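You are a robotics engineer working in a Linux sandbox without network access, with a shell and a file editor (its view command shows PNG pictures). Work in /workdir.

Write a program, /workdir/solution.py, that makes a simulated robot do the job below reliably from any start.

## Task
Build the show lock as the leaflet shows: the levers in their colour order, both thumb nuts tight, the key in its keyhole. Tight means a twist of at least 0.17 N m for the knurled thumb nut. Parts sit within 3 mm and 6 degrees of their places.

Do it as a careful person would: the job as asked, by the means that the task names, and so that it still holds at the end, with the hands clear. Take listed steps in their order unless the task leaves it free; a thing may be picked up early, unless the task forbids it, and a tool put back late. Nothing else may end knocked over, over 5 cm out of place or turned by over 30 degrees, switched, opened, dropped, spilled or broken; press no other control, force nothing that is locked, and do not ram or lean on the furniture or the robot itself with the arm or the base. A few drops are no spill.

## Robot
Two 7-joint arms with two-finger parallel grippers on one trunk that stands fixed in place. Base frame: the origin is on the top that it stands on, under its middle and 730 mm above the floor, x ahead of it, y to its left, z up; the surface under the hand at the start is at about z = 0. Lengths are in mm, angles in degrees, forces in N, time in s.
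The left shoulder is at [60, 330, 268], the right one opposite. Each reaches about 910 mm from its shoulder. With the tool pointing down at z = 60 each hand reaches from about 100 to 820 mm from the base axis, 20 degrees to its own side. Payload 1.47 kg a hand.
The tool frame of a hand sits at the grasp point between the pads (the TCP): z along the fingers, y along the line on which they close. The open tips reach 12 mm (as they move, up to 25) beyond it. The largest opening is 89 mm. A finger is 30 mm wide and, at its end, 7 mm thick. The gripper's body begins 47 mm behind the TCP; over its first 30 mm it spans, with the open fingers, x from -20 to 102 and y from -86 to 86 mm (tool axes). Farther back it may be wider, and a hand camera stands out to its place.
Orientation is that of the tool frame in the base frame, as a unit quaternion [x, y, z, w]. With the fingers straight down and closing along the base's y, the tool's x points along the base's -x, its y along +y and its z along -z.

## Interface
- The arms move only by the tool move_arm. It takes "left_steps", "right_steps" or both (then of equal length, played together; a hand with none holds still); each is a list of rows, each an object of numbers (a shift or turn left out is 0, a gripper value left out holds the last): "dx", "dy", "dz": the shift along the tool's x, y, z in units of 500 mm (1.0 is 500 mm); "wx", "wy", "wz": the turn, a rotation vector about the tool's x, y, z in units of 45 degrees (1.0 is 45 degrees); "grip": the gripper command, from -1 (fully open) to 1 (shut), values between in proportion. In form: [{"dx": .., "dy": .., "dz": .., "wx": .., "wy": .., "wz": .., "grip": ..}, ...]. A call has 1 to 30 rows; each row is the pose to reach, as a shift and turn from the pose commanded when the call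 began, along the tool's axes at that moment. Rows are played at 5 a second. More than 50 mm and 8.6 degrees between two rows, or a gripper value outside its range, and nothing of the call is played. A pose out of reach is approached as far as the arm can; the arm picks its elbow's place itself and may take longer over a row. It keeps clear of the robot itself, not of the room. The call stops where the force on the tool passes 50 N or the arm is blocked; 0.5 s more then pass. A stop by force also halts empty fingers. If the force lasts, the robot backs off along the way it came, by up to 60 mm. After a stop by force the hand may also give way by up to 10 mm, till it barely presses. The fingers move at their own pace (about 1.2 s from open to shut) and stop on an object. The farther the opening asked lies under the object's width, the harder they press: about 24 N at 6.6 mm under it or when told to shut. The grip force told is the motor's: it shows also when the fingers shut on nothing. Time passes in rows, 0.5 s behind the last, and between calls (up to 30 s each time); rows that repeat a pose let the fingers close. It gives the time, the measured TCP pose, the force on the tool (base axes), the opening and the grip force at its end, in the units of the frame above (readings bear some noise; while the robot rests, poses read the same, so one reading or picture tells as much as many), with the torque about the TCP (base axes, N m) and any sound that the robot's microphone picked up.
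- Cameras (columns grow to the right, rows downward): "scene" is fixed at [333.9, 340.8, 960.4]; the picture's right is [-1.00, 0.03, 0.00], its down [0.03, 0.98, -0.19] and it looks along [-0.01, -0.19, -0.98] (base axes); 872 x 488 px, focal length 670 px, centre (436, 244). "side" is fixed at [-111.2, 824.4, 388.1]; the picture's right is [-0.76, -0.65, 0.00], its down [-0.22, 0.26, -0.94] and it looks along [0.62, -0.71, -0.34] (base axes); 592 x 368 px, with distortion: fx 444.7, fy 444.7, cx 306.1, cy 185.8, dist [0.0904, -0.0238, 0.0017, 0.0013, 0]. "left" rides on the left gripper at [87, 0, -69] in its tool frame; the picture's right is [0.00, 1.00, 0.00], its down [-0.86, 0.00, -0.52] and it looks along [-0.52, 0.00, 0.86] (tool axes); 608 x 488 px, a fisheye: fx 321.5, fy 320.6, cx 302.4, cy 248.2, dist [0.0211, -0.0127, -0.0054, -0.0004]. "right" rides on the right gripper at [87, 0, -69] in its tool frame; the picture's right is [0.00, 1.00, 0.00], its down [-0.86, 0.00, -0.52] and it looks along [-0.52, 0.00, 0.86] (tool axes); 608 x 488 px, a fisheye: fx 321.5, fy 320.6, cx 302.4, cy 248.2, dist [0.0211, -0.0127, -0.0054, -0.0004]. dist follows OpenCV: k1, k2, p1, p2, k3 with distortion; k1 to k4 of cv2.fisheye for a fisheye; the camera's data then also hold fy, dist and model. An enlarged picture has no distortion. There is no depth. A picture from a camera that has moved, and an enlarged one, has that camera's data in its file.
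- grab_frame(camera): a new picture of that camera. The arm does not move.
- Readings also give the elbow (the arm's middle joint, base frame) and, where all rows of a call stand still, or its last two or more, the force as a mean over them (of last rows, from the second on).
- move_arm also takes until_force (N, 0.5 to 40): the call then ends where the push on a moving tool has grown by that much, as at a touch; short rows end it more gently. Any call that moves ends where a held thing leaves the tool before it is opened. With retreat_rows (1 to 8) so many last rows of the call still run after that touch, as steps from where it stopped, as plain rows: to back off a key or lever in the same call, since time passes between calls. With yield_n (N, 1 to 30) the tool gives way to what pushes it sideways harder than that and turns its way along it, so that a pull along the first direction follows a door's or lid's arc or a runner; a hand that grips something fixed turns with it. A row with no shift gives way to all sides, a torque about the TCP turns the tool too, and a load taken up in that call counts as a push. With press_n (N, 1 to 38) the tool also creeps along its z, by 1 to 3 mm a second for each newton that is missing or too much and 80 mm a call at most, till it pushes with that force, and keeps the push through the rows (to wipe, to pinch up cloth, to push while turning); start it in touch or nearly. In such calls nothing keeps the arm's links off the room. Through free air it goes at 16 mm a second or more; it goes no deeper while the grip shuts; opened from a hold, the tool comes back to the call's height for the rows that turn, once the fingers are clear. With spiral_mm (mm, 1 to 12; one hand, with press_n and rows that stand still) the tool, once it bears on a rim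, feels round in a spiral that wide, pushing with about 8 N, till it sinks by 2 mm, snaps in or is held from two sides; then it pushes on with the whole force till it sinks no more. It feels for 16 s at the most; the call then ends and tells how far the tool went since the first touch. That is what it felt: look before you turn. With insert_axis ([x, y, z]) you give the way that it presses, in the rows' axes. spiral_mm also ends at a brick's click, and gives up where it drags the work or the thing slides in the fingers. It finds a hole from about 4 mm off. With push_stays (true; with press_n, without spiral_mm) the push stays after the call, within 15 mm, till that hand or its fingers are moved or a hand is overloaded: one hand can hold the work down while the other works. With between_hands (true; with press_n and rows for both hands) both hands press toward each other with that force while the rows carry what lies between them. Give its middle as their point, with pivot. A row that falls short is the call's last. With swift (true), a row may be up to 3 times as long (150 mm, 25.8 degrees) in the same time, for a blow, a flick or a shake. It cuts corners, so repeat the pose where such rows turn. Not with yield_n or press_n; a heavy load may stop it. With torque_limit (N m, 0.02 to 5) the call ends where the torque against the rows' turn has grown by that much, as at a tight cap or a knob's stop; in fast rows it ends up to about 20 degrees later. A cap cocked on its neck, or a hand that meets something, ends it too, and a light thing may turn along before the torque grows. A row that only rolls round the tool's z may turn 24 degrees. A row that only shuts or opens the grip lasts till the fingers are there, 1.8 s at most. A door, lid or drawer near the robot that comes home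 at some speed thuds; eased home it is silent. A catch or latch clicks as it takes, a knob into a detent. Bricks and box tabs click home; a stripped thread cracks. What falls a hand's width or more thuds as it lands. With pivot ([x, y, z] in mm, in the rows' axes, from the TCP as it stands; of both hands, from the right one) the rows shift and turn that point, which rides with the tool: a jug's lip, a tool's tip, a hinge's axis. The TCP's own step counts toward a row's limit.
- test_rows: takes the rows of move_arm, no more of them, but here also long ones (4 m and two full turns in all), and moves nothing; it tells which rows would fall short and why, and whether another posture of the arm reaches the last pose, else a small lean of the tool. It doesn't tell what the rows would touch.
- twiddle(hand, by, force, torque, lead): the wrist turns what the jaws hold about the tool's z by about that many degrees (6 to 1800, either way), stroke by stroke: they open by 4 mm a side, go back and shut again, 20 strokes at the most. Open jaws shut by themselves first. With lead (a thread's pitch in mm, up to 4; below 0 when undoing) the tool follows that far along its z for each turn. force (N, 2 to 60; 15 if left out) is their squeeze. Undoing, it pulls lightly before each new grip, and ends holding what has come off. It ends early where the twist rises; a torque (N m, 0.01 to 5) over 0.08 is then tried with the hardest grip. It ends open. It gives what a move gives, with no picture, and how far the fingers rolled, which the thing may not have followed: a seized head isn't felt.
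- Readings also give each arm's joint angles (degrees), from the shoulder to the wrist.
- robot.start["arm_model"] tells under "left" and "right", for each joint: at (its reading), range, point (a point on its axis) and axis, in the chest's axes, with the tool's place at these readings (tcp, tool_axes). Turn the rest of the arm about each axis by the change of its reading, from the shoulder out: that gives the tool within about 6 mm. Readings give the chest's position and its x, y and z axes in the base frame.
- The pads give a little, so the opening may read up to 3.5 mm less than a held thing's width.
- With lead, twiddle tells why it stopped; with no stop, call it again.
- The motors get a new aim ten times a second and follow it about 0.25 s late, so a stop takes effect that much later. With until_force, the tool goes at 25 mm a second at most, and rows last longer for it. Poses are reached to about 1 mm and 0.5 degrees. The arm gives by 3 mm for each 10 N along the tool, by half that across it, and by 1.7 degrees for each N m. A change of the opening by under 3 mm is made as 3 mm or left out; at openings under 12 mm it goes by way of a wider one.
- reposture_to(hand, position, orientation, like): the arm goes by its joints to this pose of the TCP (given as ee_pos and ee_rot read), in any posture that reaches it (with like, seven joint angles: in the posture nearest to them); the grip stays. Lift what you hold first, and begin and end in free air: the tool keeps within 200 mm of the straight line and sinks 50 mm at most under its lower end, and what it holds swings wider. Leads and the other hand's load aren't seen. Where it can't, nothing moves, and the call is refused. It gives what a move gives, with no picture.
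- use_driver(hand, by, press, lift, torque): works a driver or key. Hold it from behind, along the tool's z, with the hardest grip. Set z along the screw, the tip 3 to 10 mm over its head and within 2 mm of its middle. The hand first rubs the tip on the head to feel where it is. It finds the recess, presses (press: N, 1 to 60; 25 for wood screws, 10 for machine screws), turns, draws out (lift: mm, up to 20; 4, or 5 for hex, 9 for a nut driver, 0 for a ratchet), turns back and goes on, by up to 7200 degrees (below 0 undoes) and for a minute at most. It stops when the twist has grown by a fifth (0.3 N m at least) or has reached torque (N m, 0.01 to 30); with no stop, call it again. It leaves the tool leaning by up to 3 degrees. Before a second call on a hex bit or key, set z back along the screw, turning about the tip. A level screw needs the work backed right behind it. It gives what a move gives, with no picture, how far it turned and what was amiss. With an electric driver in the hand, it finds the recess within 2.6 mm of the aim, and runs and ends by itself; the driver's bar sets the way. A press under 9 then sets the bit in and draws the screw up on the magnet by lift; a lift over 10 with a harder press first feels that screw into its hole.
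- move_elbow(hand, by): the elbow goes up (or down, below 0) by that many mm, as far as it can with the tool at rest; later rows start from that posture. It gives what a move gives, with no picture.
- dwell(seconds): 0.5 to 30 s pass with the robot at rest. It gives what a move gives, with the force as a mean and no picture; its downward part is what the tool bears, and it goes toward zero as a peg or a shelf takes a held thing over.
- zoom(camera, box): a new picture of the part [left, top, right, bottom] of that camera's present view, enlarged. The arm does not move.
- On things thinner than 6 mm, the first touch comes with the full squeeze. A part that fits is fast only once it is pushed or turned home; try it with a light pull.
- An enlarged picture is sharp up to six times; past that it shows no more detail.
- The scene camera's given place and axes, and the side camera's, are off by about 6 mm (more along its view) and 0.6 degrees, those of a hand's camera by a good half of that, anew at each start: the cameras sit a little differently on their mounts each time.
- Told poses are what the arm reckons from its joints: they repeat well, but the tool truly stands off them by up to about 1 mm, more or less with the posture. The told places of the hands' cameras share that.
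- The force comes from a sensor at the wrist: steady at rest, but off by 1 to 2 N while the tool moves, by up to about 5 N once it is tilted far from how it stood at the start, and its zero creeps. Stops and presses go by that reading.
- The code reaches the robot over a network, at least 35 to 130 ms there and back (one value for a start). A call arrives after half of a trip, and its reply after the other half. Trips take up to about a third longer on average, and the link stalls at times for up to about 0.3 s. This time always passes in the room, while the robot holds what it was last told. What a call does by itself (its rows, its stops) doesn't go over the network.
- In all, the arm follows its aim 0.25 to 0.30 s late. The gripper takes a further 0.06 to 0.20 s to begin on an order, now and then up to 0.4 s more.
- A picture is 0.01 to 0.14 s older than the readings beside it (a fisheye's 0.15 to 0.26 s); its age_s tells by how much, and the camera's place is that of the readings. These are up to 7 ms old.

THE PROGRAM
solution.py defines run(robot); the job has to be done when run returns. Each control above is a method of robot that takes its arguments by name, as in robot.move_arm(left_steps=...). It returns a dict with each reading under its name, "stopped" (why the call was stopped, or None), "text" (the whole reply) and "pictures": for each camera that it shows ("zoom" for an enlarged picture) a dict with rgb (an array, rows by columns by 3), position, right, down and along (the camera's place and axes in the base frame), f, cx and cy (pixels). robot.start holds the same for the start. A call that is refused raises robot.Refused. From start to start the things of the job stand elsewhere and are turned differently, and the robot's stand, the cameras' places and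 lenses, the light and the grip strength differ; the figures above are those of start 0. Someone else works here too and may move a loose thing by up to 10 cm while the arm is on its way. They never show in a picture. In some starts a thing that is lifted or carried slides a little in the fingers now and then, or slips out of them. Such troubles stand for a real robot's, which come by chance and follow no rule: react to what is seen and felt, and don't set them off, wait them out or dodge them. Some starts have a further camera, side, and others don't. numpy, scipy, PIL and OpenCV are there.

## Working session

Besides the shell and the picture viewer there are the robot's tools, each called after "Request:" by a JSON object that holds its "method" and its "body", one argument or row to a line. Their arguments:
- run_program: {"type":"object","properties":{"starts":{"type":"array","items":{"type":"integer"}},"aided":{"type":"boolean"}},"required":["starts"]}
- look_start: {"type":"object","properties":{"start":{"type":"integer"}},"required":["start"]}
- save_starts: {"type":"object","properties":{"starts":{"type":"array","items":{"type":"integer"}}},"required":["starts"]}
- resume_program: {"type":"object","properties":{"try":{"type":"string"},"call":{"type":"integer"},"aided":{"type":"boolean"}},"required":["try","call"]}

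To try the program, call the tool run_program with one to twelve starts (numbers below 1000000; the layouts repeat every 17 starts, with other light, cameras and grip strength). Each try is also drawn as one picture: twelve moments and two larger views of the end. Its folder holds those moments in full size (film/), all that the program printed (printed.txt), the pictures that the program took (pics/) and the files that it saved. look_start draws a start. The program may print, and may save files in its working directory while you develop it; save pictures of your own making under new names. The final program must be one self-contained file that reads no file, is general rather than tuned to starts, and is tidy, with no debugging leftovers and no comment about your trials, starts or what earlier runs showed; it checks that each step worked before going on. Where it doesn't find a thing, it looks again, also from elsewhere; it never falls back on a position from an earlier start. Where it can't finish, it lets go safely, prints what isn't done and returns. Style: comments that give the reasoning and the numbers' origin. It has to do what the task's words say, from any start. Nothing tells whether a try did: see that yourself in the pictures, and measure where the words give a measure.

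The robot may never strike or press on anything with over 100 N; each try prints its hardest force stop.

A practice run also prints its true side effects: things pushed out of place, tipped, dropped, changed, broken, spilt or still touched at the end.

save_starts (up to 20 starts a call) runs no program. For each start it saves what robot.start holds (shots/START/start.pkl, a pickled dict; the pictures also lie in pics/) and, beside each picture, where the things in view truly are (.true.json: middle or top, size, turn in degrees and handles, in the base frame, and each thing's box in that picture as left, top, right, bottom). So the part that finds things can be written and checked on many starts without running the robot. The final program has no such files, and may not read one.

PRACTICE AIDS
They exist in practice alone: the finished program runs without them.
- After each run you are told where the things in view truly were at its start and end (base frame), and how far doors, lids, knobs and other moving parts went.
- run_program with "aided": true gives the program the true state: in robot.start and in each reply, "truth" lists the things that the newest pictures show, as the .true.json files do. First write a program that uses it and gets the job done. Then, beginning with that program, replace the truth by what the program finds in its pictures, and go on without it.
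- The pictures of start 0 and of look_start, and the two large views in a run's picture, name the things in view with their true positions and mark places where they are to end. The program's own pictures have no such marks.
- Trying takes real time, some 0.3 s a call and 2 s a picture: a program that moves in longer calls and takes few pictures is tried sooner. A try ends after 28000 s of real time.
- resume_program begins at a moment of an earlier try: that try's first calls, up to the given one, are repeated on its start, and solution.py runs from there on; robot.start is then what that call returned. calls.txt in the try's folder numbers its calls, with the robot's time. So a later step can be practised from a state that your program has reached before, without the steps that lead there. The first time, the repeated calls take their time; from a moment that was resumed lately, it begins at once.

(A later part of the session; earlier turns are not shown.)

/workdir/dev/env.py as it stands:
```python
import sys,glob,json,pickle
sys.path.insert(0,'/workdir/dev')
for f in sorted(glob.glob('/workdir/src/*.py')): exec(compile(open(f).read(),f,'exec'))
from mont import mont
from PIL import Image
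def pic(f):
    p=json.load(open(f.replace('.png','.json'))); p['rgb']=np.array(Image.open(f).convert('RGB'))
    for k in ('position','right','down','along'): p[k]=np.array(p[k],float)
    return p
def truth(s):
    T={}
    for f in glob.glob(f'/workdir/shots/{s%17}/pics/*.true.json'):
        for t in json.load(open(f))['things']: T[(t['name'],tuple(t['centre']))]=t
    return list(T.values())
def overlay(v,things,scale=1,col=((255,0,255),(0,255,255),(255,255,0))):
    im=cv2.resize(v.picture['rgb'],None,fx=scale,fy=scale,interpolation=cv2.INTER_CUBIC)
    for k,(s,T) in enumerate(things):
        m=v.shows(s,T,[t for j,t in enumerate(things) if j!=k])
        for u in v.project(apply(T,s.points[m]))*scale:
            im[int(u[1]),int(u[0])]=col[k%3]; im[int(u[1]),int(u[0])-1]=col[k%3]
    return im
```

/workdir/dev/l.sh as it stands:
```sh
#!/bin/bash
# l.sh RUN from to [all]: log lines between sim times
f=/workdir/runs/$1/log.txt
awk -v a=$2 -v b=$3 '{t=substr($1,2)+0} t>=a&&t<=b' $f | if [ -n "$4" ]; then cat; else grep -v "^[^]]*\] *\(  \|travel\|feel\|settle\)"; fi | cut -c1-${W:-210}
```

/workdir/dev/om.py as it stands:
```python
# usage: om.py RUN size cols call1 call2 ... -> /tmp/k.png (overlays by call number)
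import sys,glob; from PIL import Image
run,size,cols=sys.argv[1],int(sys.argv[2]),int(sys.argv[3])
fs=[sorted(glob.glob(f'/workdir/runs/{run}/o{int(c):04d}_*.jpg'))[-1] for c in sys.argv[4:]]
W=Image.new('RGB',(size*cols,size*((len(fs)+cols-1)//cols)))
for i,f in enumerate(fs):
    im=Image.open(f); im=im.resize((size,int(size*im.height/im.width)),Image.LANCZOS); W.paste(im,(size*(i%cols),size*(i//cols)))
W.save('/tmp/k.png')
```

```bash
cd /workdir && cut -c1-520 runs/027_start116/probe.txt | sed 's/stopped: None//; s/| *|/|/'
```

```text
A in | left hand out of reach, approached as far as the arm can: row 10 (row 10: the arm would meet the robot's body; short by 7.0 mm and 0.0 degrees) | keys ['stopped', 'text', 'time_s', 'left hand out of reach, approached as far as the arm can', "left joints allow a turn about the tool's z of", 'chest position', 'chest axes', 'truth', 'pictures'] [ 34.  130.7 140.2   5.9  -0.    0.1   0. ] J [-19.8, -90.4, -15.3, 181.2, -15.3, 89.1, 20.4] t 23.5
A out15 |  | keys  [ 34.1 146.1 140.    5.8  -0.    0.1   0. ] J [-19.2, -82.7, -16.5, 179.8, -16.5, 82.9, 20.6] t 25.3
A out15 |  | keys  [ 34.1 161.4 140.2   5.7  -0.    0.1   0. ] J [-18.4, -75.5, -17.7, 178.1, -17.6, 77.3, 20.9] t 27.1
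A out100 |  | keys  [ 34.2 261.  139.7   5.7  -0.    0.1   0. ] J [-11.6, -39.7, -23.9, 163.9, -18.5, 54.6, 20.4] t 31.3
A end |  | keys  [ 34.2 260.8 139.7   5.7  -0.    0.1   0. ] J [-11.6, -39.7, -23.9, 163.9, -18.5, 54.7, 20.4] t 32.2
B in | left hand out of reach, approached as far as the arm can: row 10 (row 10: the arm would meet the robot's body; short by 7.0 mm and 0.0 degrees) | keys  [ 33.7 130.7 140.9   6.1  -0.    0.1   0. ] J [-19.7, -90.4, -15.3, 181.1, -15.2, 89.2, 20.5] t 43.4
B here TROUBLE reposture_to was refused: it found no way there; nothing moved
B out15 |  | keys  [ 34.  145.7 140.3   5.9  -0.    0.1   0. ] J [-19.1, -82.9, -16.5, 179.8, -16.5, 83.1, 20.7] t 45.4
B out15 |  | keys  [ 34.  160.8 140.1   5.9  -0.    0.1   0. ] J [-18.4, -76.0, -17.6, 178.2, -17.4, 77.6, 21.0] t 47.2
B out100 |  | keys  [ 34.  260.7 140.4   5.9  -0.    0.1   0. ] J [-11.5, -39.9, -23.7, 163.9, -18.4, 54.8, 20.6] t 51.6
B end |  | keys  [ 34.  260.7 140.4   5.9  -0.    0.1   0. ] J [-11.5, -39.9, -23.7, 163.9, -18.4, 54.8, 20.6] t 52.4
C in | left hand out of reach, approached as far as the arm can: row 10 (row 10: the arm would meet the robot's body; short by 6.0 mm and 0.0 degrees) | keys  [ 33.7 129.9 140.3   6.2  -0.1  -0.   -0. ] J [-21.4, -89.8, -13.4, 181.2, -13.3, 88.8, 18.8] t 63.3
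C elbow |  | keys  [ 33.8 130.2 140.7   6.1  -0.   -0.3  -0. ] J [-21.3, -89.5, -13.3, 181.1, -13.3, 88.6, 18.8] t 64.2
C out15 |  | keys  [ 33.9 145.  140.5   6.    0.   -0.1   0. ] J [-20.9, -82.2, -14.4, 179.8, -14.4, 82.6, 18.9] t 66.0
C out15 |  | keys  [ 34.  159.9 140.3   5.9  -0.   -0.3  -0. ] J [-20.2, -75.3, -15.4, 178.2, -15.2, 77.2, 19.2] t 67.8
C out100 |  | keys  [ 34.  259.6 140.8   5.9   0.   -0.1   0. ] J [-14.3, -39.3, -20.7, 164.0, -16.0, 54.7, 18.7] t 72.0
C end |  | keys  [ 34.  259.7 140.9   5.9   0.   -0.1   0. ] J [-14.3, -39.3, -20.7, 164.0, -16.0, 54.7, 18.7] t 72.9
D far | left hand out of reach, approached as far as the arm can: row 2 (row 2: the arm is stretched; short by 3.0 mm and 0.0 degrees) | keys  [ 49.9 647.4 329.6   6.   -0.1   0.2   0. ] J [-48.0, 52.3, -9.8, 21.6, 8.2, 106.2, 4.3] t 82.5
D in15 |  | keys  [ 50.  632.1 329.6   6.   -0.1  -0.1  -0. ] J [-46.8, 38.5, -6.8, 45.8, 4.4, 95.9, 4.3] t 84.3
D in15 |  | keys  [ 50.  617.4 329.5   6.   -0.1  -0.1  -0. ] J [-46.0, 32.7, -7.0, 55.4, 3.9, 92.1, 4.2] t 86.1
D in100 |  | keys  [ 50.  517.4 329.1   6.   -0.1  -0.1  -0. ] J [-43.0, 7.8, -7.7, 91.0, 1.2, 81.3, 5.2] t 90.5
D end |  | keys  [ 50.  517.6 329.1   6.   -0.1  -0.1  -0. ] J [-43.0, 7.8, -7.7, 91.0, 1.2, 81.3, 5.2] t 91.4
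E far | left hand out of reach, approached as far as the arm can: row 2 (row 2: the arm is stretched; short by 4.0 mm and 0.0 degrees) | keys  [ 50.  647.3 330.1   5.9  -0.1   0.1   0. ] J [-49.7, 52.3, -1.6, 21.3, 1.5, 106.2, 5.7] t 98.9
E here |  | keys  [ 50.  647.  329.7   5.9  -0.1  -0.1  -0. ] J [-49.7, 52.3, -1.6, 21.5, 1.5, 106.3, 5.7] t 99.7
E in15 |  | keys  [ 50.1 632.4 330.    5.9  -0.1  -0.1  -0. ] J [-48.9, 38.7, -2.5, 45.4, 1.7, 96.0, 5.3] t 101.5
E in15 |  | keys  [ 50.  617.3 330.    5.9  -0.1  -0.1  -0. ] J [-48.6, 32.6, -2.6, 55.2, 1.5, 92.2, 5.3] t 103.3
E in100 |  | keys  [ 50.  517.  329.2   5.9  -0.1  -0.1  -0. ] J [-47.2, 7.6, -3.2, 91.1, 0.6, 81.3, 5.6] t 107.8
E end |  | keys  [ 50.  517.  329.2   5.9  -0.1  -0.1  -0. ] J [-47.2, 7.6, -3.2, 91.1, 0.6, 81.3, 5.6] t 108.6
F test | every row is in reach | keys  [ 35.4 130.2 138.2   4.6   0.3 -24.7   0.1] J [-39.8, -43.9, 2.7, 166.8, 2.4, 81.8, 0.9] t None
F shut |  | keys  [ 33.7 101.4  30.6   6.3   0.3 -24.7   0.1] J [-39.5, -29.2, 4.7, 180.4, 4.7, 53.6, 0.5] t 128.9
F test shut | every row is in reach | keys  [ 33.7 101.4  30.6   6.3   0.3 -24.7   0.1] J [-39.5, -29.2, 4.7, 180.4, 4.7, 53.6, 0.5] t None
F test along | every row is in reach | keys  [ 33.7 101.4  30.6   6.3   0.3 -24.7   0.1] J [-39.5, -29.2, 4.7, 180.4, 4.7, 53.6, 0.5] t None
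F lift | left hand out of reach, approached as far as the arm can: row 7 (row 7: the arm would meet the robot's body; short by 6.0 mm and 0.0 degrees) | keys  [ 34.1 101.4  44.5   5.9   0.3 -24.7   0.1] J [-39.6, -34.2, 4.4, 179.9, 4.3, 59.0, 0.5] t 131.3
F back5 |  | keys  [ 34.1 103.3  48.6   6.    0.3 -24.7   0.1] J [-39.6, -35.0, 4.3, 179.4, 4.2, 60.3, 0.6] t 132.7
F back |  | keys  [ 35.3 128.4 103.3   4.8   0.3 -24.7   0.1] J [-40.1, -39.5, 3.4, 170.9, 3.0, 73.4, 0.7] t 137.5
F up |  | keys  [ 35.4 128.4 163.5   4.7   0.3 -24.7   0.1] J [-39.9, -47.0, 2.6, 164.0, 2.3, 87.6, 0.9] t 141.1
F end |  | keys  [ 35.4 128.2 163.3   4.7   0.3 -24.7   0.1] J [-39.9, -46.9, 2.6, 164.0, 2.3, 87.6, 0.9] t 141.9
G test | every row is in reach | keys  [ 35.9 130.5 137.6   4.    0.3 -24.8   0.1] J [-38.8, -43.6, 1.5, 166.8, 1.6, 81.6, 1.4] t None
G shut |  | keys  [ 33.8 100.8  30.6   6.1  -0.1 -24.7  -0. ] J [-37.5, -29.6, 1.2, 180.6, 2.7, 53.7, 1.2] t 162.9
G test shut | every row is in reach | keys  [ 33.8 100.8  30.6   6.1  -0.1 -24.7  -0. ] J [-37.5, -29.6, 1.2, 180.6, 2.7, 53.7, 1.2] t None
G test along | every row is in reach | keys  [ 33.8 100.8  30.6   6.1  -0.1 -24.7  -0. ] J [-37.5, -29.6, 1.2, 180.6, 2.7, 53.7, 1.2] t None
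G lift along |  | keys  [ 34.3 109.5  48.2   5.5  -0.3 -24.7  -0.1] J [-37.7, -32.8, 1.0, 178.3, 2.3, 59.1, 1.2] t 165.1
G back |  | keys  [ 34.7 125.4  85.3   5.4   0.3 -24.7   0.1] J [-37.5, -37.1, 1.0, 173.0, 1.8, 68.8, 2.1] t 172.3
G up |  | keys  [ 34.8 126.1 144.9   5.2   0.3 -24.7   0.1] J [-37.4, -46.0, 0.6, 166.7, 1.4, 83.9, 2.4] t 175.9
G end |  | keys  [ 34.8 126.  144.8   5.3   0.3 -24.7   0.1] J [-37.4, -45.9, 0.6, 166.7, 1.4, 83.9, 2.4] t 176.8
H test | every row is in reach | keys  [ 35.9 143.3 134.1   4.2   0.1 -34.9   0. ] J [-33.0, -26.5, -4.9, 158.8, -0.3, 82.4, 3.5] t None
H shut |  | keys  [ 34.1 103.7  31.5   6.1   0.1 -35.1   0. ] J [-32.1, -13.7, -5.6, 171.5, 0.3, 57.2, 2.7] t 197.7
H test shut | every row is in reach | keys  [ 34.1 103.7  31.5   6.1   0.1 -35.1   0. ] J [-32.1, -13.7, -5.6, 171.5, 0.3, 57.2, 2.7] t None
H test along | every row is in reach | keys  [ 34.1 103.7  31.5   6.1   0.1 -35.1   0. ] J [-32.1, -13.7, -5.6, 171.5, 0.3, 57.2, 2.7] t None
H lift along |  | keys  [ 34.5 115.   48.2   5.6   0.1 -35.1   0. ] J [-32.2, -15.8, -5.6, 168.9, 0.1, 61.9, 2.9] t 199.9
H back |  | keys  [ 35.6 138.1  80.3   4.6   0.2 -35.    0. ] J [-32.2, -18.5, -5.8, 163.5, -0.3, 69.9, 3.1] t 207.1
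H up |  | keys  [ 35.8 138.2 140.3   4.3   0.2 -35.    0. ] J [-32.3, -28.4, -5.5, 159.1, -0.6, 84.3, 3.9] t 210.7
H end |  | keys  [ 35.8 138.  140.2   4.3   0.1 -35.1   0. ] J [-32.3, -28.4, -5.6, 159.1, -0.6, 84.3, 3.9] t 211.5
```

```bash
cd /workdir; cat dev/offline.py; grep -n "collar" runs/026_start113/log.txt | head -3; W=200 dev/l.sh 026_start113 700 99999 | grep -v "plan_drag.*NONE" | head -90
```

```text
from env import *
import zlib,re
_src=open('/workdir/dev/debug.py').read()
exec(_src[_src.index('def _all(s)'):_src.index('_install=')],globals())
exec(_src[_src.index('def _p(T)'):_src.index('def _overlay')],globals())
P=_p
def load(f,robot=None): return restore(robot,pickle.loads(zlib.decompress(open(f,'rb').read())))
def states(run): return sorted(glob.glob(f'/workdir/runs/{run}/state_*.pkl'),key=lambda f:int(f.split('_')[-2]))
def shots(run):
    d=f'/workdir/runs/{run}'; calls=[l.split() for l in open(d+'/calls.txt')]
    n=[int(c[0]) for c in calls if len(c)>3 and c[3] in('zoom','grab_frame')]
    files=[f for f in sorted(glob.glob(d+'/pics/*.png'),key=lambda f:int(f.split('/')[-1].split('_')[0])) if not f.split('/')[-1].startswith('000')]
    return dict(zip(n[-len(files):],files))
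np.set_printoptions(suppress=True,linewidth=200,precision=2)
28:[80s c48]   recognise collar [462. 351.  21.] 0.43 (461.4,343.3,18.0 y0.6 l0.0)
36:[112s c60]   recognise collar [281. 284.  21.] 0.20 (290.1,269.2,-0.0 y-0.4 l0.0)
37:[112s c61]   recognise collar [469. 307.  21.] 0.26 (480.6,305.9,-0.0 y-0.5 l0.0)
[703s c454] look_at_held green lever change [ 0.53  0.41  0.09 -0.01  0.17  0.13] gap 30.0
[706s c455] install TROUBLE the part has slipped out of the fingers
[706s c455] PRINT Another attempt is needed: the part has slipped out of the fingers.
[710s c458] recover done
[748s c486] fallen? green lever [478. 164.  20.] True 0.94 (476.3,162.3,19.8 y0.0 l2.5)
[754s c491] confirm green lever True (476.3,162.3,18.1 y0.0 l0.1)
[754s c491] find green lever (476.3,162.3,18.1 y0.0 l0.1)
[754s c493] plan === green lever (476.3,162.3,18.1 y0.0 l0.1) left cost 12.4 gap 40.0 pick [ -21.  474.   42. -159.   -0.    0.    0.] place [-31. 340.  59. -59.]
[784s c506] look_at_held green lever change [ 0.19 -0.37  0.09 -0.04 -0.04  0.47] gap 30.0
[795s c510] look_at_held green lever change [ 0.19  0.32  0.01  0.11 -0.    0.16] gap 30.0
[800s c515] look_at_held green lever change [ 0.09 -0.16 -0.12  0.08  0.03 -0.04] gap 30.0
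[807s c522] inspect >>> green lever [0.2 0.4] [-0.2  0.1  0.  -0.1 -0.  -0.4]
[807s c524] plan === purple lever (477.1,59.4,17.8 y0.1 l0.0) left cost 3.2 gap 40.0 pick [ -31.  520.   41. -149.    0.    0.   -0.] place [-31. 341.  62. -59.]
[825s c535] look_at_held purple lever change [ 0.46  0.1   0.21 -0.08  0.25  0.24] gap 30.0
[835s c539] look_at_held purple lever change [ 1.15  0.18 -0.47 -0.06 -3.99 -0.03] gap 30.0
[840s c544] look_at_held purple lever change [ 1.57  0.07  0.87 -0.08 -3.75 -0.1 ] gap 30.0
[870s c562] comb done
[871s c565] inspect >>> purple lever [0.3 0.3] [-0.3  0.   0.2 -0.   0.1 -0.3]
[871s c567] plan === collar (137.3,90.8,18.0 y-0.4 l0.1) left cost 5.1 gap 25.0 pick [-72. 251.  44.  -8.  -0.  -0.  -0.] place [-37. 368.  68.   7.]
[888s c578] look_at_held collar change [ 0.22  0.72  0.07 -0.04  0.03 -0.72] gap 14.4
[895s c580] PRINT Another attempt is needed: the part has slipped out of the fingers.
[899s c582] recover done
[902s c587] fallen? collar [604.  81.  21.] True 0.59 (601.1,86.8,4.5 y-114.3 l98.1)
[902s c588] fallen? collar [388.  82.  21.] True 0.00 (383.9,79.3,10.8 y-119.5 l170.2)
[902s c589] fallen? collar [350. 157.  21.] True 0.66 (353.3,139.2,53.4 y-75.5 l93.1)
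[926s c601] confirm collar False None
[939s c606] confirm collar False None
[949s c612] fallen? collar [349. 154.  21.] True 0.65 (357.4,166.6,53.9 y-176.0 l90.3)
[949s c612] fallen? collar [349. 154.  21.] False 0.76 (355.7,158.9,45.0 y39.1 l62.4)
[949s c613] fallen? collar [387.  77.  21.] True 0.62 (392.9,79.8,67.9 y-91.1 l90.9)
[949s c613] fallen? collar [387.  77.  21.] False 0.62 (392.9,79.8,68.1 y89.6 l90.9)
[949s c614] fallen? collar [348. 106.  23.] True 0.65 (356.0,108.0,60.2 y44.8 l10.5)
[949s c614] fallen? collar [348. 106.  23.] False 0.66 (356.9,108.1,65.1 y-137.5 l169.4)
[979s c627] confirm collar False None
[1000s c639] confirm collar False None
[1018s c651] confirm collar False None
[1026s c656] fallen? collar [415. -55.  21.] True 0.47 (405.8,-77.1,6.0 y-1.9 l3.8)
[1026s c657] fallen? collar [480. -50.  21.] True 0.46 (480.3,-41.8,28.3 y137.5 l92.3)
[1026s c658] fallen? collar [482. -59.  21.] True 0.46 (481.0,-42.3,27.2 y137.6 l92.3)
[1026s c659] fallen? collar [393.  84.  21.] True 0.67 (385.9,71.8,67.2 y176.5 l94.1)
[1026s c659] fallen? collar [393.  84.  21.] False 0.65 (388.9,74.8,66.6 y73.9 l78.6)
[1026s c660] fallen? collar [348. 106.  23.] True 0.95 (351.9,97.5,43.5 y171.3 l99.6)
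[1055s c673] confirm collar False None
[1074s c685] confirm collar False None
[1084s c690] fallen? collar [529.  62.  21.] True 0.50 (551.1,50.3,7.8 y-30.3 l83.4)
[1084s c691] fallen? collar [539.  74.  21.] True 0.63 (557.0,57.5,7.1 y137.8 l96.6)
[1084s c692] fallen? collar [543. 121.  21.] True 0.27 (571.0,120.3,6.4 y51.1 l105.8)
[1084s c693] fallen? collar [334. 124.  21.] True 0.69 (336.3,123.7,31.5 y91.4 l82.9)
[1084s c693] fallen? collar [334. 124.  21.] False 0.99 (333.8,123.0,24.9 y125.3 l64.6)
[1084s c694] fallen? collar [353. 149.  21.] True 0.71 (353.5,141.0,44.3 y-172.0 l92.9)
[1084s c694] fallen? collar [353. 149.  21.] False 0.78 (354.3,152.4,45.7 y-47.6 l98.6)
[1084s c695] fallen? collar [348. 106.  23.] True 0.62 (352.2,111.2,57.4 y107.4 l12.2)
[1084s c695] fallen? collar [348. 106.  23.] False 0.91 (335.0,125.2,41.8 y-121.0 l66.8)
[1096s c700] confirm collar True (329.8,124.1,32.2 y124.4 l115.1)
[1096s c700] find collar (329.8,124.1,32.2 y124.4 l115.1)
[1110s c705] plan === collar (329.8,124.1,32.2 y124.4 l115.1) NONE
[1110s c707] plan_drag === collar (329.8,124.1,32.2 y124.4 l115.1) to (329.8,109.1,32.2 y124.4 l115.1) right cost 7.9 (328.9,124.0,67.7 y-0.0 l155.0)
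[1138s c722] fallen? collar [333. 126.  21.] True 0.69 (326.7,124.9,30.1 y-95.2 l89.9)
[1138s c723] fallen? collar [351. 110.  21.] True 0.65 (357.3,108.9,65.1 y29.7 l171.5)
[1165s c736] confirm collar False None
[1185s c748] confirm collar False None
[1190s c753] fallen? collar [532. 154.  21.] True 0.65 (554.8,157.2,6.2 y172.9 l87.6)
[1190s c754] fallen? collar [335. 124.  21.] True 0.59 (319.8,128.5,29.9 y-98.3 l98.1)
[1190s c754] fallen? collar [335. 124.  21.] False 1.00 (334.8,123.6,25.3 y126.8 l64.0)
[1190s c755] fallen? collar [353. 150.  21.] True 0.60 (356.2,141.2,48.9 y164.1 l95.2)
[1190s c755] fallen? collar [353. 150.  21.] False 0.85 (354.0,164.9,44.3 y-179.9 l87.4)
[1190s c756] fallen? collar [332. 109.  23.] True 0.56 (331.2,123.1,28.3 y-61.5 l93.3)
[1190s c756] fallen? collar [332. 109.  23.] False 1.00 (334.8,123.6,24.9 y125.1 l64.0)
[1203s c761] confirm collar True (335.4,124.3,30.1 y125.1 l64.3)
[1203s c761] find collar (335.4,124.3,30.1 y125.1 l64.3)
[1203s c762] plan === collar (335.4,124.3,30.1 y125.1 l64.3) NONE
[1203s c764] plan_drag === collar (335.4,124.3,30.1 y125.1 l64.3) to (335.4,109.3,30.1 y125.1 l64.3) right cost 8.6 (333.1,127.0,67.7 y180.0 l155.0)
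[1231s c779] fallen? collar [340. 127.  21.] True 0.52 (331.4,124.3,26.8 y-90.6 l6.0)
[1231s c780] fallen? collar [361. 155.  21.] True 0.61 (346.3,166.8,51.2 y176.2 l95.6)
[1254s c792] confirm collar False None
[1261s c797] fallen? collar [337. 124.  21.] True 0.70 (332.2,124.0,28.9 y-103.2 l103.4)
[1261s c797] fallen? collar [337. 124.  21.] False 1.00 (331.4,124.1,29.5 y-74.7 l117.7)
[1261s c798] fallen? collar [358. 149.  21.] True 0.69 (350.0,165.4,44.4 y5.1 l90.6)
[1261s c798] fallen? collar [358. 149.  21.] False 0.62 (355.3,139.9,48.6 y-25.1 l82.4)
[1261s c799] fallen? collar [333. 109.  23.] True 0.55 (333.4,124.2,29.6 y-95.6 l93.7)
[1261s c799] fallen? collar [333. 109.  23.] False 1.00 (335.8,123.9,27.7 y128.6 l62.1)
[1273s c804] confirm collar True (335.6,124.2,29.6 y-74.8 l62.5)
[1273s c804] find collar (335.6,124.2,29.6 y-74.8 l62.5)
[1291s c812] plan === collar (335.6,124.2,29.6 y-74.8 l62.5) NONE
[1291s c814] plan_drag === collar (335.6,124.2,29.6 y-74.8 l62.5) to (335.6,109.2,29.6 y-74.8 l62.5) left cost 9.9 (333.8,122.8,67.2 y-150.0 l155.0)
[1321s c829] fallen? collar [403. -52.  21.] True 0.42 (402.6,-62.5,26.7 y-67.5 l84.6)
[1321s c830] fallen? collar [338. 127.  21.] True 0.50 (330.5,123.1,34.7 y-177.6 l172.9)
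[1321s c831] fallen? collar [343. 192.  21.] True 0.64 (339.4,169.0,71.8 y76.6 l103.1)
[1342s c843] confirm collar False None
[1349s c848] fallen? collar [531.  88.  21.] True 0.28 (528.5,79.9,4.2 y-72.5 l94.2)
```

```bash
cd /workdir && W=200 dev/l.sh 026_start113 1349 99999 | grep -v "fallen?\|confirm\|plan_drag.*NONE" | head -60; ls runs/026_start113 | grep "o0700\|o076[01]\|o0693"; cat src/25_parts.py
```

```text
[1363s c858] find collar (330.5,123.7,32.1 y128.2 l117.9)
[1376s c863] plan === collar (330.5,123.7,32.1 y128.2 l117.9) NONE
[1376s c865] plan_drag === collar (330.5,123.7,32.1 y128.2 l117.9) to (330.5,108.7,32.1 y128.2 l117.9) right cost 9.6 (329.3,124.8,67.4 y30.0 l155.0)
[1469s c920] find collar (331.5,124.5,32.3 y129.6 l118.8)
[1469s c921] plan === collar (331.5,124.5,32.3 y129.6 l118.8) NONE
[1469s c923] plan_drag === collar (331.5,124.5,32.3 y129.6 l118.8) to (331.5,109.5,32.3 y129.6 l118.8) right cost 11.2 (329.7,121.5,67.4 y-30.0 l155.0)
[1504s c944] find collar (336.3,123.7,29.3 y-60.4 l103.3)
[1504s c945] plan === collar (336.3,123.7,29.3 y-60.4 l103.3) NONE
[1504s c947] plan_drag === collar (336.3,123.7,29.3 y-60.4 l103.3) to (332.4,109.2,29.3 y-60.4 l103.3) right cost 18.8 (331.4,125.4,65.3 y-0.0 l155.0)
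[1524s c963] find collar (356.5,138.0,36.6 y-5.1 l79.0)
[1524s c964] plan === collar (356.5,138.0,36.6 y-5.1 l79.0) NONE
[1524s c966] plan_drag === collar (356.5,138.0,36.6 y-5.1 l79.0) to (382.4,153.0,36.6 y-5.1 l79.0) right cost 3.0 (354.4,137.0,69.6 y30.0 l180.0)
[1586s c1017] find collar (371.1,147.6,33.0 y-99.3 l86.3)
[1594s c1021] plan === collar (371.1,147.6,33.0 y-99.3 l86.3) NONE
[1594s c1023] plan_drag === collar (371.1,147.6,33.0 y-99.3 l86.3) to (384.1,155.1,33.0 y-99.3 l86.3) right cost 10.8 (367.2,149.9,69.6 y-0.0 l155.0)
[1630s c1048] find collar (408.2,122.2,92.1 y95.3 l83.9)
[1630s c1050] plan === collar (408.2,122.2,92.1 y95.3 l83.9) right cost 9.6 gap 25.0 pick [ 53. 563. 114. -54.  -0.   0.  -0.] RELAY w15
[1689s c1086] find collar (370.7,148.9,33.4 y59.1 l83.2)
[1689s c1087] plan === collar (370.7,148.9,33.4 y59.1 l83.2) NONE
[1689s c1089] plan_drag === collar (370.7,148.9,33.4 y59.1 l83.2) to (383.7,156.4,33.4 y59.1 l83.2) right cost 5.9 (367.5,150.5,66.2 y60.0 l180.0)
[1734s c1117] find collar (335.9,122.7,29.6 y-16.6 l58.2)
[1734s c1118] plan === collar (335.9,122.7,29.6 y-16.6 l58.2) NONE
[1734s c1120] plan_drag === collar (335.9,122.7,29.6 y-16.6 l58.2) to (335.9,107.7,29.6 y-16.6 l58.2) right cost 17.2 (331.0,121.7,67.2 y-0.0 l155.0)
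[1770s c1140] find collar (331.2,119.5,31.2 y-66.2 l99.3)
[1770s c1141] plan === collar (331.2,119.5,31.2 y-66.2 l99.3) NONE
[1770s c1143] plan_drag === collar (331.2,119.5,31.2 y-66.2 l99.3) to (331.2,104.5,31.2 y-66.2 l99.3) right cost 9.8 (331.9,122.5,67.3 y150.0 l155.0)
[1832s c1180] find collar (336.3,122.4,29.5 y-76.6 l56.7)
[1832s c1181] plan === collar (336.3,122.4,29.5 y-76.6 l56.7) NONE
[1832s c1183] plan_drag === collar (336.3,122.4,29.5 y-76.6 l56.7) to (336.3,107.4,29.5 y-76.6 l56.7) right cost 13.9 (329.4,124.7,67.1 y-60.0 l155.0)
[1858s c1193] install TROUBLE the right arm was stopped: stopped in row 2 (right hand): the force on the tool passed its limit at 50 N (the readings are from after the stop); the commanded pose is now
[1858s c1193] PRINT Another attempt is needed: the right arm was stopped: stopped in row 2 (right hand): the force on the tool passed its limit at 50 N (the readings are from after the stop); the comm
[1864s c1196] recover done
[1946s c1250] find collar (329.8,123.3,23.8 y-88.2 l11.8)
[1946s c1251] plan === collar (329.8,123.3,23.8 y-88.2 l11.8) NONE
[1946s c1251] install TROUBLE no arm can get at the collar
[1946s c1251] PRINT Another attempt is needed: no arm can get at the collar.
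[1954s c1253] recover done
[1964s c1265] find collar (330.3,123.4,23.5 y-121.8 l0.3)
[1964s c1266] plan === collar (330.3,123.4,23.5 y-121.8 l0.3) NONE
[1964s c1266] install TROUBLE no arm can get at the collar
[1964s c1266] PRINT Another attempt is needed: no arm can get at the collar.
[1973s c1268] recover done
[1985s c1280] find collar (330.3,123.4,23.4 y-134.1 l0.3)
[1985s c1281] plan === collar (330.3,123.4,23.4 y-134.1 l0.3) NONE
[1985s c1281] install TROUBLE no arm can get at the collar
[1985s c1281] PRINT Another attempt is needed: no arm can get at the collar.
[1993s c1283] recover done
[2006s c1295] find collar (330.3,123.6,23.4 y-1.0 l0.3)
[2006s c1296] plan === collar (330.3,123.6,23.4 y-1.0 l0.3) NONE
[2006s c1296] install TROUBLE no arm can get at the collar
[2006s c1296] PRINT Another attempt is needed: no arm can get at the collar.
[2014s c1298] recover done
[2026s c1309] find collar (330.1,123.6,23.6 y-44.6 l0.4)
[2026s c1310] plan === collar (330.1,123.6,23.6 y-44.6 l0.4) NONE
[2026s c1310] install TROUBLE no arm can get at the collar
[2026s c1310] PRINT Another attempt is needed: no arm can get at the collar.
[2034s c1312] recover done
[2047s c1323] find collar (330.1,123.3,23.4 y-179.7 l0.4)
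[2047s c1324] plan === collar (330.1,123.3,23.4 y-179.7 l0.4) NONE
[2047s c1324] install TROUBLE no arm can get at the collar
o0693_fallen0.jpg
o0693_fallen1.jpg
o0700_CASE.jpg
o0760_COLLARw.jpg
o0761_CASE.jpg
# ---------------------------------------------------------------------------------------
# The lock. The case's frame: middle of its board on the table, x toward the notched wall
# ---------------------------------------------------------------------------------------

FLOOR, RIM, COVER_TOP, STUD_TOP = 22.7, 46.7, 50.75, 62.0
PIVOT, FOLLOWER_SEAT, KEYWAY = (-22, 2), (-45, 26), (2, -27)
STUDS = (-50, -32), (50, 19.5)


def case_shape():
    wall = outline([64, -9.6], [61.1, -9.6], arc(58.7, -40.7, 2.4, 0, -90),
                   arc(-58.7, -40.7, 2.4, -90, -180), arc(-58.7, 40.7, 2.4, 180, 90),
                   arc(58.7, 40.7, 2.4, 90, 0), arc(58.7, 40.7, 5.3, 0, 90),
                   arc(-58.7, 40.7, 5.3, 90, 180), arc(-58.7, -40.7, 5.3, 180, 270),
                   arc(58.7, -40.7, 5.3, 270, 360))
    fittings = [Prism(arc(*FOLLOWER_SEAT, 9.6), FLOOR, 26.2, [arc(*FOLLOWER_SEAT, 7.8)]),
                Prism(outline(arc(*KEYWAY, 10.4, -72, 252), arc(*KEYWAY, 8.1, 247, -67)),
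                      FLOOR, 26.7),
                Prism(arc(*PIVOT, 3), FLOOR, 44, edges=""),
                Prism(arc(*PIVOT, 1.85), FLOOR, 46.5)]
    fittings += [Prism(arc(4, y, 1.15), FLOOR, 32.9) for y in (27.4, 38.6)]
    for stud in STUDS:
        fittings += [Prism(arc(*stud, 4.7), FLOOR, 46.9),
                     Prism(arc(*stud, 3), FLOOR, STUD_TOP - 1.5, edges=""),
                     Prism(arc(*stud, 2), FLOOR, STUD_TOP)]
    return Shape(Prism(rect(-84.75, 84.75, -61.75, 61.75), 0, 19.05),
                 Prism(rect(-64, 64, -46, 46, 5.3), 19.05, FLOOR, edges="foot"),
                 Prism(wall, FLOOR, RIM), Prism(rect(61.1, 64, 13.6, 25.3), FLOOR, RIM),
                 *fittings, spacing=1.5)


CASE = case_shape()
LATCH = Shape(Prism(outline([-50.85, -5.9], [-46.2, -5.9], [-46.2, -2.93], [23.15, -2.93],
                            [23.15, 2.93], [-46.2, 2.93], [-46.2, 5.9], [-50.85, 5.9]), 0, 7.65),
              Prism(outline([23.15, -6.83], [50.8, -6.83], [50.8, -5], [40.8, 6.83], [23.15, 6.83]),
                    0, 19.6), spacing=0.7)
BOLT = Shape(Prism(outline([-55.6, -7.93], arc(-19.9, -9.93, 4.95, 156, 24), [18.25, -7.93],
                           [18.25, 7.93], [-55.6, 7.93]),
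                   0, 3.75, [rect(-47.17, -28.35, -3.48, 3.48, 3.47)]),
             Prism(rect(18.25, 55.57, -10.8, 10.8), 1.4, 20.35, edges="top foot"),
             Prism(rect(19, 55, -10, 10), 0, 1.4, edges=""),
             Prism(rect(-5, -0.93, -2.35, 2.35), 0, 21.25), spacing=0.8)
FOLLOWER = Shape(Prism(arc(0, 0, 6.83), 0.4, 9.45, edges="foot"),
                 Prism(outline(arc(0, 0, 9.47, -71.3, 71.3), arc(0, 11.1, 3.05, 0, 180),
                               arc(0, 0, 9.47, 108.7, 251.3), arc(0, -11.1, 3.05, 180, 360)),
                       9.45, 16.4, edges="top foot"),
                 Prism(arc(0, 0, 6.83), 16.4, 32, [rect(-4.07, 4.07, -4.07, 4.07)]), spacing=0.5)
SLEEVE = Shape(Prism(outline(arc(0, 0, 7.46, -72.1, 252.1), arc(0, 0, 3.82, 233, -53)), 0.2, 23.1,
                     edges="top foot"), spacing=0.4)
LEVER = Shape(Prism(outline(arc(-21, 0, 8.47, 110, 250), [-4.5, -15], arc(25.9, -11.9, 3.1, -90, 0),
                            arc(25.9, 11.9, 3.1, 0, 90), [-4.5, 15]), 0, 3,
                    [arc(-21, 0, 3.48), rect(4.5, 11.45, -9.15, 5.65),
                     rect(16.5, 23.45, -9.15, 5.65)]), spacing=0.7)
COLLAR = Shape(Prism(arc(0, 0, 7.5), 0.4, 4.6, [arc(0, 0, 3.45)], "top foot"), spacing=0.4)
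COVER = Shape(Prism(rect(-64, 64, -46, 46, 5.15), 0, 3.95,
                    [arc(*FOLLOWER_SEAT, 7.8), keyhole(*KEYWAY, 4.2, 5.1, 12.55),
                     *(arc(*stud, 3.72) for stud in STUDS)], "top foot"),
              Prism(arc(-4, 10, 7), 3.95, 18.6, edges=""),
              Prism(arc(-4, 10, 8.47), 18.6, 22.05, edges="top foot"))
NUT = Shape(Prism(arc(0, 0, 7), 0, 4, [arc(0, 0, 3.36)], ""),
            Prism(arc(0, 0, 12.04), 4, 12.5, [arc(0, 0, 3.36)]),
            Prism(arc(0, 0, 11.5), 12.5, 13, [arc(0, 0, 3.86)]), spacing=0.5)
BOW = pose(z=64.5)
KEY = Shape(Prism(arc(0, 0, 3), 0, 53, edges="foot sides"),
            Prism(rect(-1.3, 1.3, -11.2, -2), 4, 17.7, edges=""),
            Prism(arc(0, 0, 12.8), -2, 2, [arc(-3, 0, 5.6)], "top foot under sides",
                  BOW @ pose(pitch=90)), spacing=0.6)

# What the parts wait on: the key in a block, each lever on a rib of the rack.
BLOCK = Shape(Prism(rect(-22, 22, -22, 22, 3.2), 0, 30, [keyhole(0, 3.85, 3.6, 3.65, 12.35)]),
              spacing=0.8)
KEY_IN_BLOCK = pose(0, 4.1, 6, roll=2)
RIB = Shape(Prism(rect(-42, 42, -30, 30), 0, 8), Prism(rect(-27, 27, -7, 7), 8, 18))
```

```bash
cd /workdir && python3 dev/om.py 026_start113 500 3 693 700 761 && echo ok
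```

```text
ok
```

View /tmp/k.png

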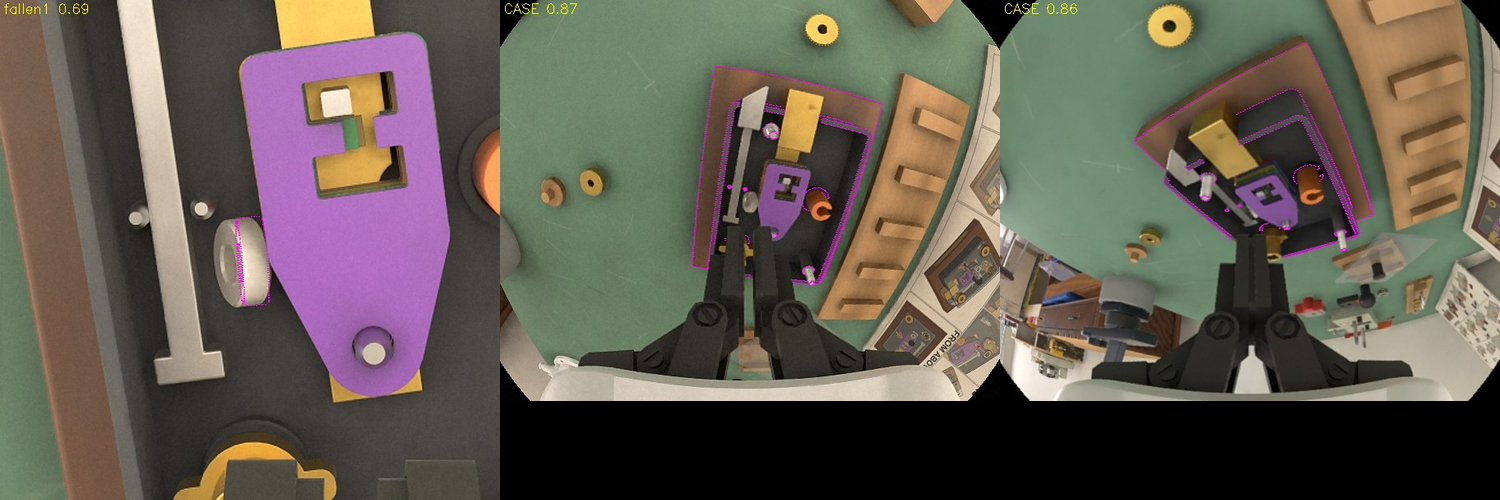

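```bash
cd /workdir && for r in runs/025_start1* runs/026_start1*; do echo "$r: $(grep '>>> key' $r/log.txt | sed 's/.*>>> key//' | tr '\n' ';')"; done; grep -A16 "plan === key" runs/026_start118/log.txt | cut -c1-200 | head -60
```

```text
runs/025_start100: 
runs/025_start101:  [0.7 0.5] [-0.5 -0.1  0.   0.3 -0.2  0.3];
runs/025_start102:  [0.2 0.5] [-0.1  0.  -0.   0.4  0.3  0.2];
runs/025_start103:  [0.7 0.5] [0.4 0.1 0.  0.2 0.5 0.2];
runs/025_start104:  [1.1 1. ] [-0.3  0.7  0.  -0.5  0.1  0.8];
runs/025_start105:  [0.5 0.6] [-0.   0.7 -0.   0.3  0.4  0.2];
runs/025_start106:  [0.6 1. ] [ 0.2  0.4 -0.  -0.3 -0.2 -0.9];
runs/025_start107:  [0.3 0.4] [-0.2  0.  -0.   0.4  0.   0.2];
runs/025_start108:  [0.2 0.5] [-0.2  0.1  0.   0.4  0.2 -0.2];
runs/025_start109:  [0.5 1. ] [ 0.   0.1  0.  -0.2  0.6 -0.7];
runs/025_start110:  [0.6 0.5] [-0.5  0.7 -0.   0.4  0.1  0.3];
runs/025_start111:  [1.3 2.9] [ 0.6  0.2  0.   1.3 -2.6  0.3];
runs/026_start112:  [1.1 2.2] [-0.   0.4  0.   1.9  1.  -0.1];
runs/026_start113: 
runs/026_start114:  [0.3 0.5] [ 0.1  0.4 -0.   0.2 -0.3 -0.4];
runs/026_start115:  [0.1 0.3] [ 0.1  0.2  0.   0.3 -0.  -0.2];
runs/026_start116:  [1.1 2.8] [ 0.1  0.7  0.   2.7 -0.7  0.1];
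runs/026_start117:  [0.6 0.4] [-0.3 -0.3  0.   0.3 -0.1  0.2];
runs/026_start118:  [2.  4.6] [-0.2  1.1  0.   4.5 -0.7  0.3]; [0.6 0.7] [-0.3 -0.3  0.   0.3 -0.1  0.6];
runs/026_start119:  [2.5 5.7] [-0.2  1.4  0.1  5.7 -0.4  0.4]; [0.6 0.5] [-0.3 -0.2  0.   0.5 -0.1  0.1];
runs/026_start120: 
runs/026_start121: 
runs/026_start122:  [1.3 3.1] [-0.3  0.8  0.   3.1 -0.   0.1]; [0.3 0.4] [-0.4  0.1  0.   0.4  0.1 -0.1];
runs/026_start123: 
[1962s c1108] plan === key (474.6,362.1,6.4 y-109.2 l2.0) left cost 1.7 gap 35.8 pick [   5.  413.   84. -114.    2.   -0.    0.] place [-31. 301. 100. -59.]
[1966s c1110] travel left [   5.  411.  198. -114.] J [   6.  -10.  -11.  134.   -2.   55. -113.] elbow [ 58. 340. 566.]
[1967s c1112]   fit BLOCK 1.00 (470.6,363.0,0.3 y-109.2 l0.0)
[1967s c1112]   fit KEY 0.79 (474.4,361.9,6.5 y-108.9 l1.7)
[1972s c1115] feel left 0.18 off [-0.22  0.03  0.18  0.16  0.08 -0.01] F [0.2, 1.1, -0.7]
[1973s c1116] settle [-0.12  0.08 -0.32  0.01  0.11  0.08]
[1975s c1118]   fit KEY 0.96 (475.0,362.3,6.4 y-109.1 l2.6)
[1975s c1118] look_at_held key change [-0.59  0.45 -0.04  0.57 -0.15 -0.06] gap 25.6
[1982s c1120] travel left [-31. 303. 177. -59.] J [ 19. -30.  12. 153.   8.  57. -66.] elbow [-42. 353. 547.]
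[1983s c1122]   fit KEY 0.95 (318.5,173.1,100.0 y-90.6 l0.2)
[1983s c1122] look_at_held key change [ 0.12 -0.23 -0.36 -0.09 -0.43 -0.03] gap 25.6
[1983s c1123]   fit CASE 0.85 (345.8,173.4,0.0 y-90.7 l0.0)
[1987s c1125] feel left 0.06 off [-0.01  0.02  0.06 -0.08 -0.28  0.05] F [0.3, 1.4, -1.2]
[1988s c1127]   fit KEY 0.95 (318.4,171.2,55.3 y-90.6 l0.4)
[1988s c1127] look_at_held key change [-0.06  0.24 -0.33  0.05  0.14 -0.04] gap 25.6
[1988s c1128]   fit CASE 0.75 (345.6,173.7,0.0 y-90.7 l0.0)
[1988s c1128] settle [-0.35  0.36  0.24 -0.07 -0.25  0.03]
--
[2017s c1153] plan === key (319.1,172.2,22.8 y-90.3 l4.5) left cost 1.5 gap 35.8 pick [-32. 298. 100. -59.   4.   1.  -0.] place [-32. 302. 100. -59.]
[2021s c1155] travel left [-32. 293. 214. -58.] J [ 20. -40.  13. 154.   7.  62. -64.] elbow [-85. 369. 525.]
[2022s c1157]   fit KEY 0.83 (318.9,172.5,22.7 y-90.3 l4.1)
[2027s c1160] feel left 0.65 off [ 0.34  0.27  0.66  0.29 -0.12 -0.19] F [0.1, 1.1, -0.9]
[2030s c1162] settle [ 0.41 -0.41 -0.11 -0.2   0.05 -0.2 ]
[2031s c1164]   fit KEY 0.92 (319.2,173.3,22.8 y-90.4 l5.0)
[2031s c1164] look_at_held key change [-0.54  0.94 -0.05  0.88 -0.18  0.09] gap 25.6
[2036s c1166] travel left [-32. 303. 176. -59.] J [ 18. -30.  12. 153.   8.  57. -66.] elbow [-41. 352. 547.]
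[2037s c1168]   fit KEY 0.95 (317.4,172.2,99.0 y-90.7 l0.4)
[2037s c1168] look_at_held key change [ 0.09  0.   -0.24 -0.12 -0.34  0.04] gap 25.6
[2037s c1169]   fit CASE 0.87 (345.7,173.6,0.0 y-90.7 l0.0)
[2041s c1171] feel left -0.53 off [-0.11  0.38 -0.53 -0.   -0.1  -0.01] F [0.0, 0.9, -0.7]
[2042s c1173]   fit KEY 0.95 (318.6,171.6,54.6 y-90.8 l0.2)
[2042s c1173] look_at_held key change [-0.03 -0.04 -0.2  -0.05  0.07  0.01] gap 25.6
[2042s c1174]   fit CASE 0.82 (345.1,174.0,-0.0 y-90.1 l0.0)
[2044s c1175] settle [-0.32 -0.12 -0.31 -0.   -0.06 -0.12]
[2048s c1176]    move_arm {'until_force': 4} | stopped in row 18 (left hand): TOUCH line, as far along as the tool got [318.3, 172.1, 99.7] F [0.9, 0.3, -0.6] M [-0.11, -0.01, -0.01] gap 25.6
```

```bash
cd /workdir && for r in 026_start118 026_start119 026_start122 026_start116 026_start117 025_start105; do echo == $r; awk '/plan === key/{n++} n==1' runs/$r/log.txt | awk '/look_at_held key/{k++} k>=3' | grep -v "fit CASE\|travel\|test:" | head -7 | sed 's/stopped in row//; s/TOUCH line, as far along as the tool got//' | cut -c1-190; done; ls runs/026_start119/o* | tail -32 | tr '\n' ' ' | sed 's#runs/026_start119/##g'
```

```text
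== 026_start118
[1988s c1127] look_at_held key change [-0.06  0.24 -0.33  0.05  0.14 -0.04] gap 25.6
[1988s c1128] settle [-0.35  0.36  0.24 -0.07 -0.25  0.03]
[1990s c1129]    move_arm {'until_force': 4} |  6 (left hand):  [319.1, 170.8, 124.1] F [0.1, 1.0, -0.4] M [-0.12, -0.04, 0.01] gap 25.6
[1990s c1129] feel left 26.25 off [-0.63  0.12 26.24 -0.    0.    0.  ] F [0.1, 1.0, -0.4]
[1991s c1130]    move_arm {'until_force': 4} |  3 (left hand):  [319.2, 170.7, 123.9] F [-0.2, 0.8, -1.2] M [-0.11, -0.1, 0.0] gap 25.6
[1991s c1130] feel left 26.05 off [-0.43 -0.08 26.04 -0.    0.    0.  ] F [-0.2, 0.8, -1.2]
[1994s c1133]   fit KEY 0.93 (317.7,172.3,55.5 y-90.6 l0.9)
== 026_start119
[1501s c769] look_at_held key change [-0.08  0.46  0.18 -0.01  0.2   0.01] gap 25.5
[1506s c773] settle [ 0.36  0.59 -0.34 -0.26  0.04  0.1 ]
[1510s c774]    move_arm {'until_force': 4} |  18 (left hand):  [307.3, 117.5, 100.5] F [0.7, -1.4, -0.2] M [0.19, 0.1, 0.05] gap 25.5
[1510s c774] feel left 2.06 off [-0.41 -0.43  2.06 -0.    0.   -0.  ] F [0.7, -1.4, -0.2]
[1520s c782]   fit KEY 0.91 (306.7,119.0,22.8 y17.0 l5.4)
[1525s c787]   fit KEY 0.84 (306.6,118.9,22.8 y17.3 l5.7)
[1525s c787] inspect >>> key [2.5 5.7] [-0.2  1.4  0.1  5.7 -0.4  0.4]
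== 026_start122
[1415s c714] look_at_held key change [-0.07 -0.31 -0.12 -0.02  0.11  0.  ] gap 25.6
[1417s c716] settle [ 0.31 -0.19 -0.51  0.07  0.01 -0.16]
[1419s c717]    move_arm {'until_force': 4} |  7 (left hand):  [218.7, 125.9, 121.3] F [0.2, 0.3, -0.1] M [-0.02, 0.04, -0.01] gap 25.6
[1419s c717] feel left 22.59 off [-0.34 -0.59 22.58  0.    0.   -0.  ] F [0.2, 0.3, -0.1]
[1422s c718]    move_arm {'until_force': 4} |  13 (left hand):  [219.2, 126.5, 100.9] F [0.3, 0.9, -0.2] M [-0.08, 0.03, -0.01] gap 25.6
[1422s c718] feel left 2.19 off [-0.44  0.63  2.2   0.    0.   -0.  ] F [0.3, 0.9, -0.2]
[1433s c726]   fit KEY 0.88 (218.4,127.0,22.8 y-7.6 l3.2)
== 026_start116
[1738s c1426] look_at_held key change [ 0.   -0.1  -0.06  0.17 -0.03  0.03] gap 25.7
[1738s c1427] settle [ 0.24 -0.3  -0.37  0.09 -0.07 -0.22]
[1743s c1428] feel left 1.53 off [ 0.22  0.8   1.53  0.08  0.08 -0.  ] F [-0.3, 0.4, 2.8]
[1753s c1436]   fit KEY 0.85 (322.3,190.2,22.8 y-90.8 l2.7)
[1753s c1436] inspect >>> key [1.1 2.8] [ 0.1  0.7  0.   2.7 -0.7  0.1]
[1753s c1436] PRINT The lock is built.
[1756s c1437] recover done
== 026_start117
[1678s c934] look_at_held key change [-0.07  0.25 -0.21  0.02  0.13  0.04] gap 25.5
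[1678s c935] settle [-0.01 -0.31 -0.43 -0.16  0.17  0.05]
[1683s c936]    move_arm {'until_force': 4} |  18 (left hand):  [236.0, 107.7, 100.8] F [0.6, 0.2, 0.7] M [0.0, 0.13, 0.0] gap 25.5
[1683s c936] feel left 2.07 off [-0.51  0.2   2.06  0.08 -0.08  0.  ] F [0.6, 0.2, 0.7]
[1693s c944]   fit KEY 0.82 (235.8,108.8,22.8 y-90.5 l0.3)
[1693s c944] inspect >>> key [0.6 0.4] [-0.3 -0.3  0.   0.3 -0.1  0.2]
[1693s c944] PRINT The lock is built.
== 025_start105
[1214s c592] look_at_held key change [-0.03 -0.03 -0.84 -0.02 -0.07 -0.07] gap 25.6
[1218s c596] settle [ 0.43  0.34 -0.09 -0.09 -0.21 -0.09]
[1223s c597]    move_arm {'until_force': 4} |  18 (left hand):  [219.4, 125.4, 100.9] F [0.3, -0.4, -0.1] M [0.01, 0.07, -0.03] gap 25.6
[1223s c597] feel left 1.01 off [-0.34 -0.26  1.01 -0.    0.   -0.  ] F [0.3, -0.4, -0.1]
[1233s c605]   fit KEY 0.88 (218.8,126.3,22.7 y-7.9 l0.6)
[1233s c605] inspect >>> key [0.5 0.6] [-0.   0.7 -0.   0.3  0.4  0.2]
[1233s c605] PRINT The lock is built.
o0682_CASE.jpg o0692_CASE.jpg o0693_NUT.jpg o0705_NUT.jpg o0714_NUT.jpg o0718_NUT.jpg o0719_CASE.jpg o0723_NUT.jpg o0724_CASE.jpg o0733_CASE.jpg o0734_NUT.jpg o0741_BLOCK.jpg o0741_KEY.jpg o0754_BLOCK.jpg o0754_KEY.jpg o0760_KEY.jpg o0764_KEY.jpg o0765_CASE.jpg o0769_KEY.jpg o0770_CASE.jpg o0781_CASE.jpg o0782_KEY.jpg o0786_CASE.jpg o0787_KEY.jpg o0797_KEY.jpg o0806_KEY.jpg o0810_KEY.jpg o0811_CASE.jpg o0815_KEY.jpg o0816_CASE.jpg o0826_CASE.jpg o0827_KEY.jpg 
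```

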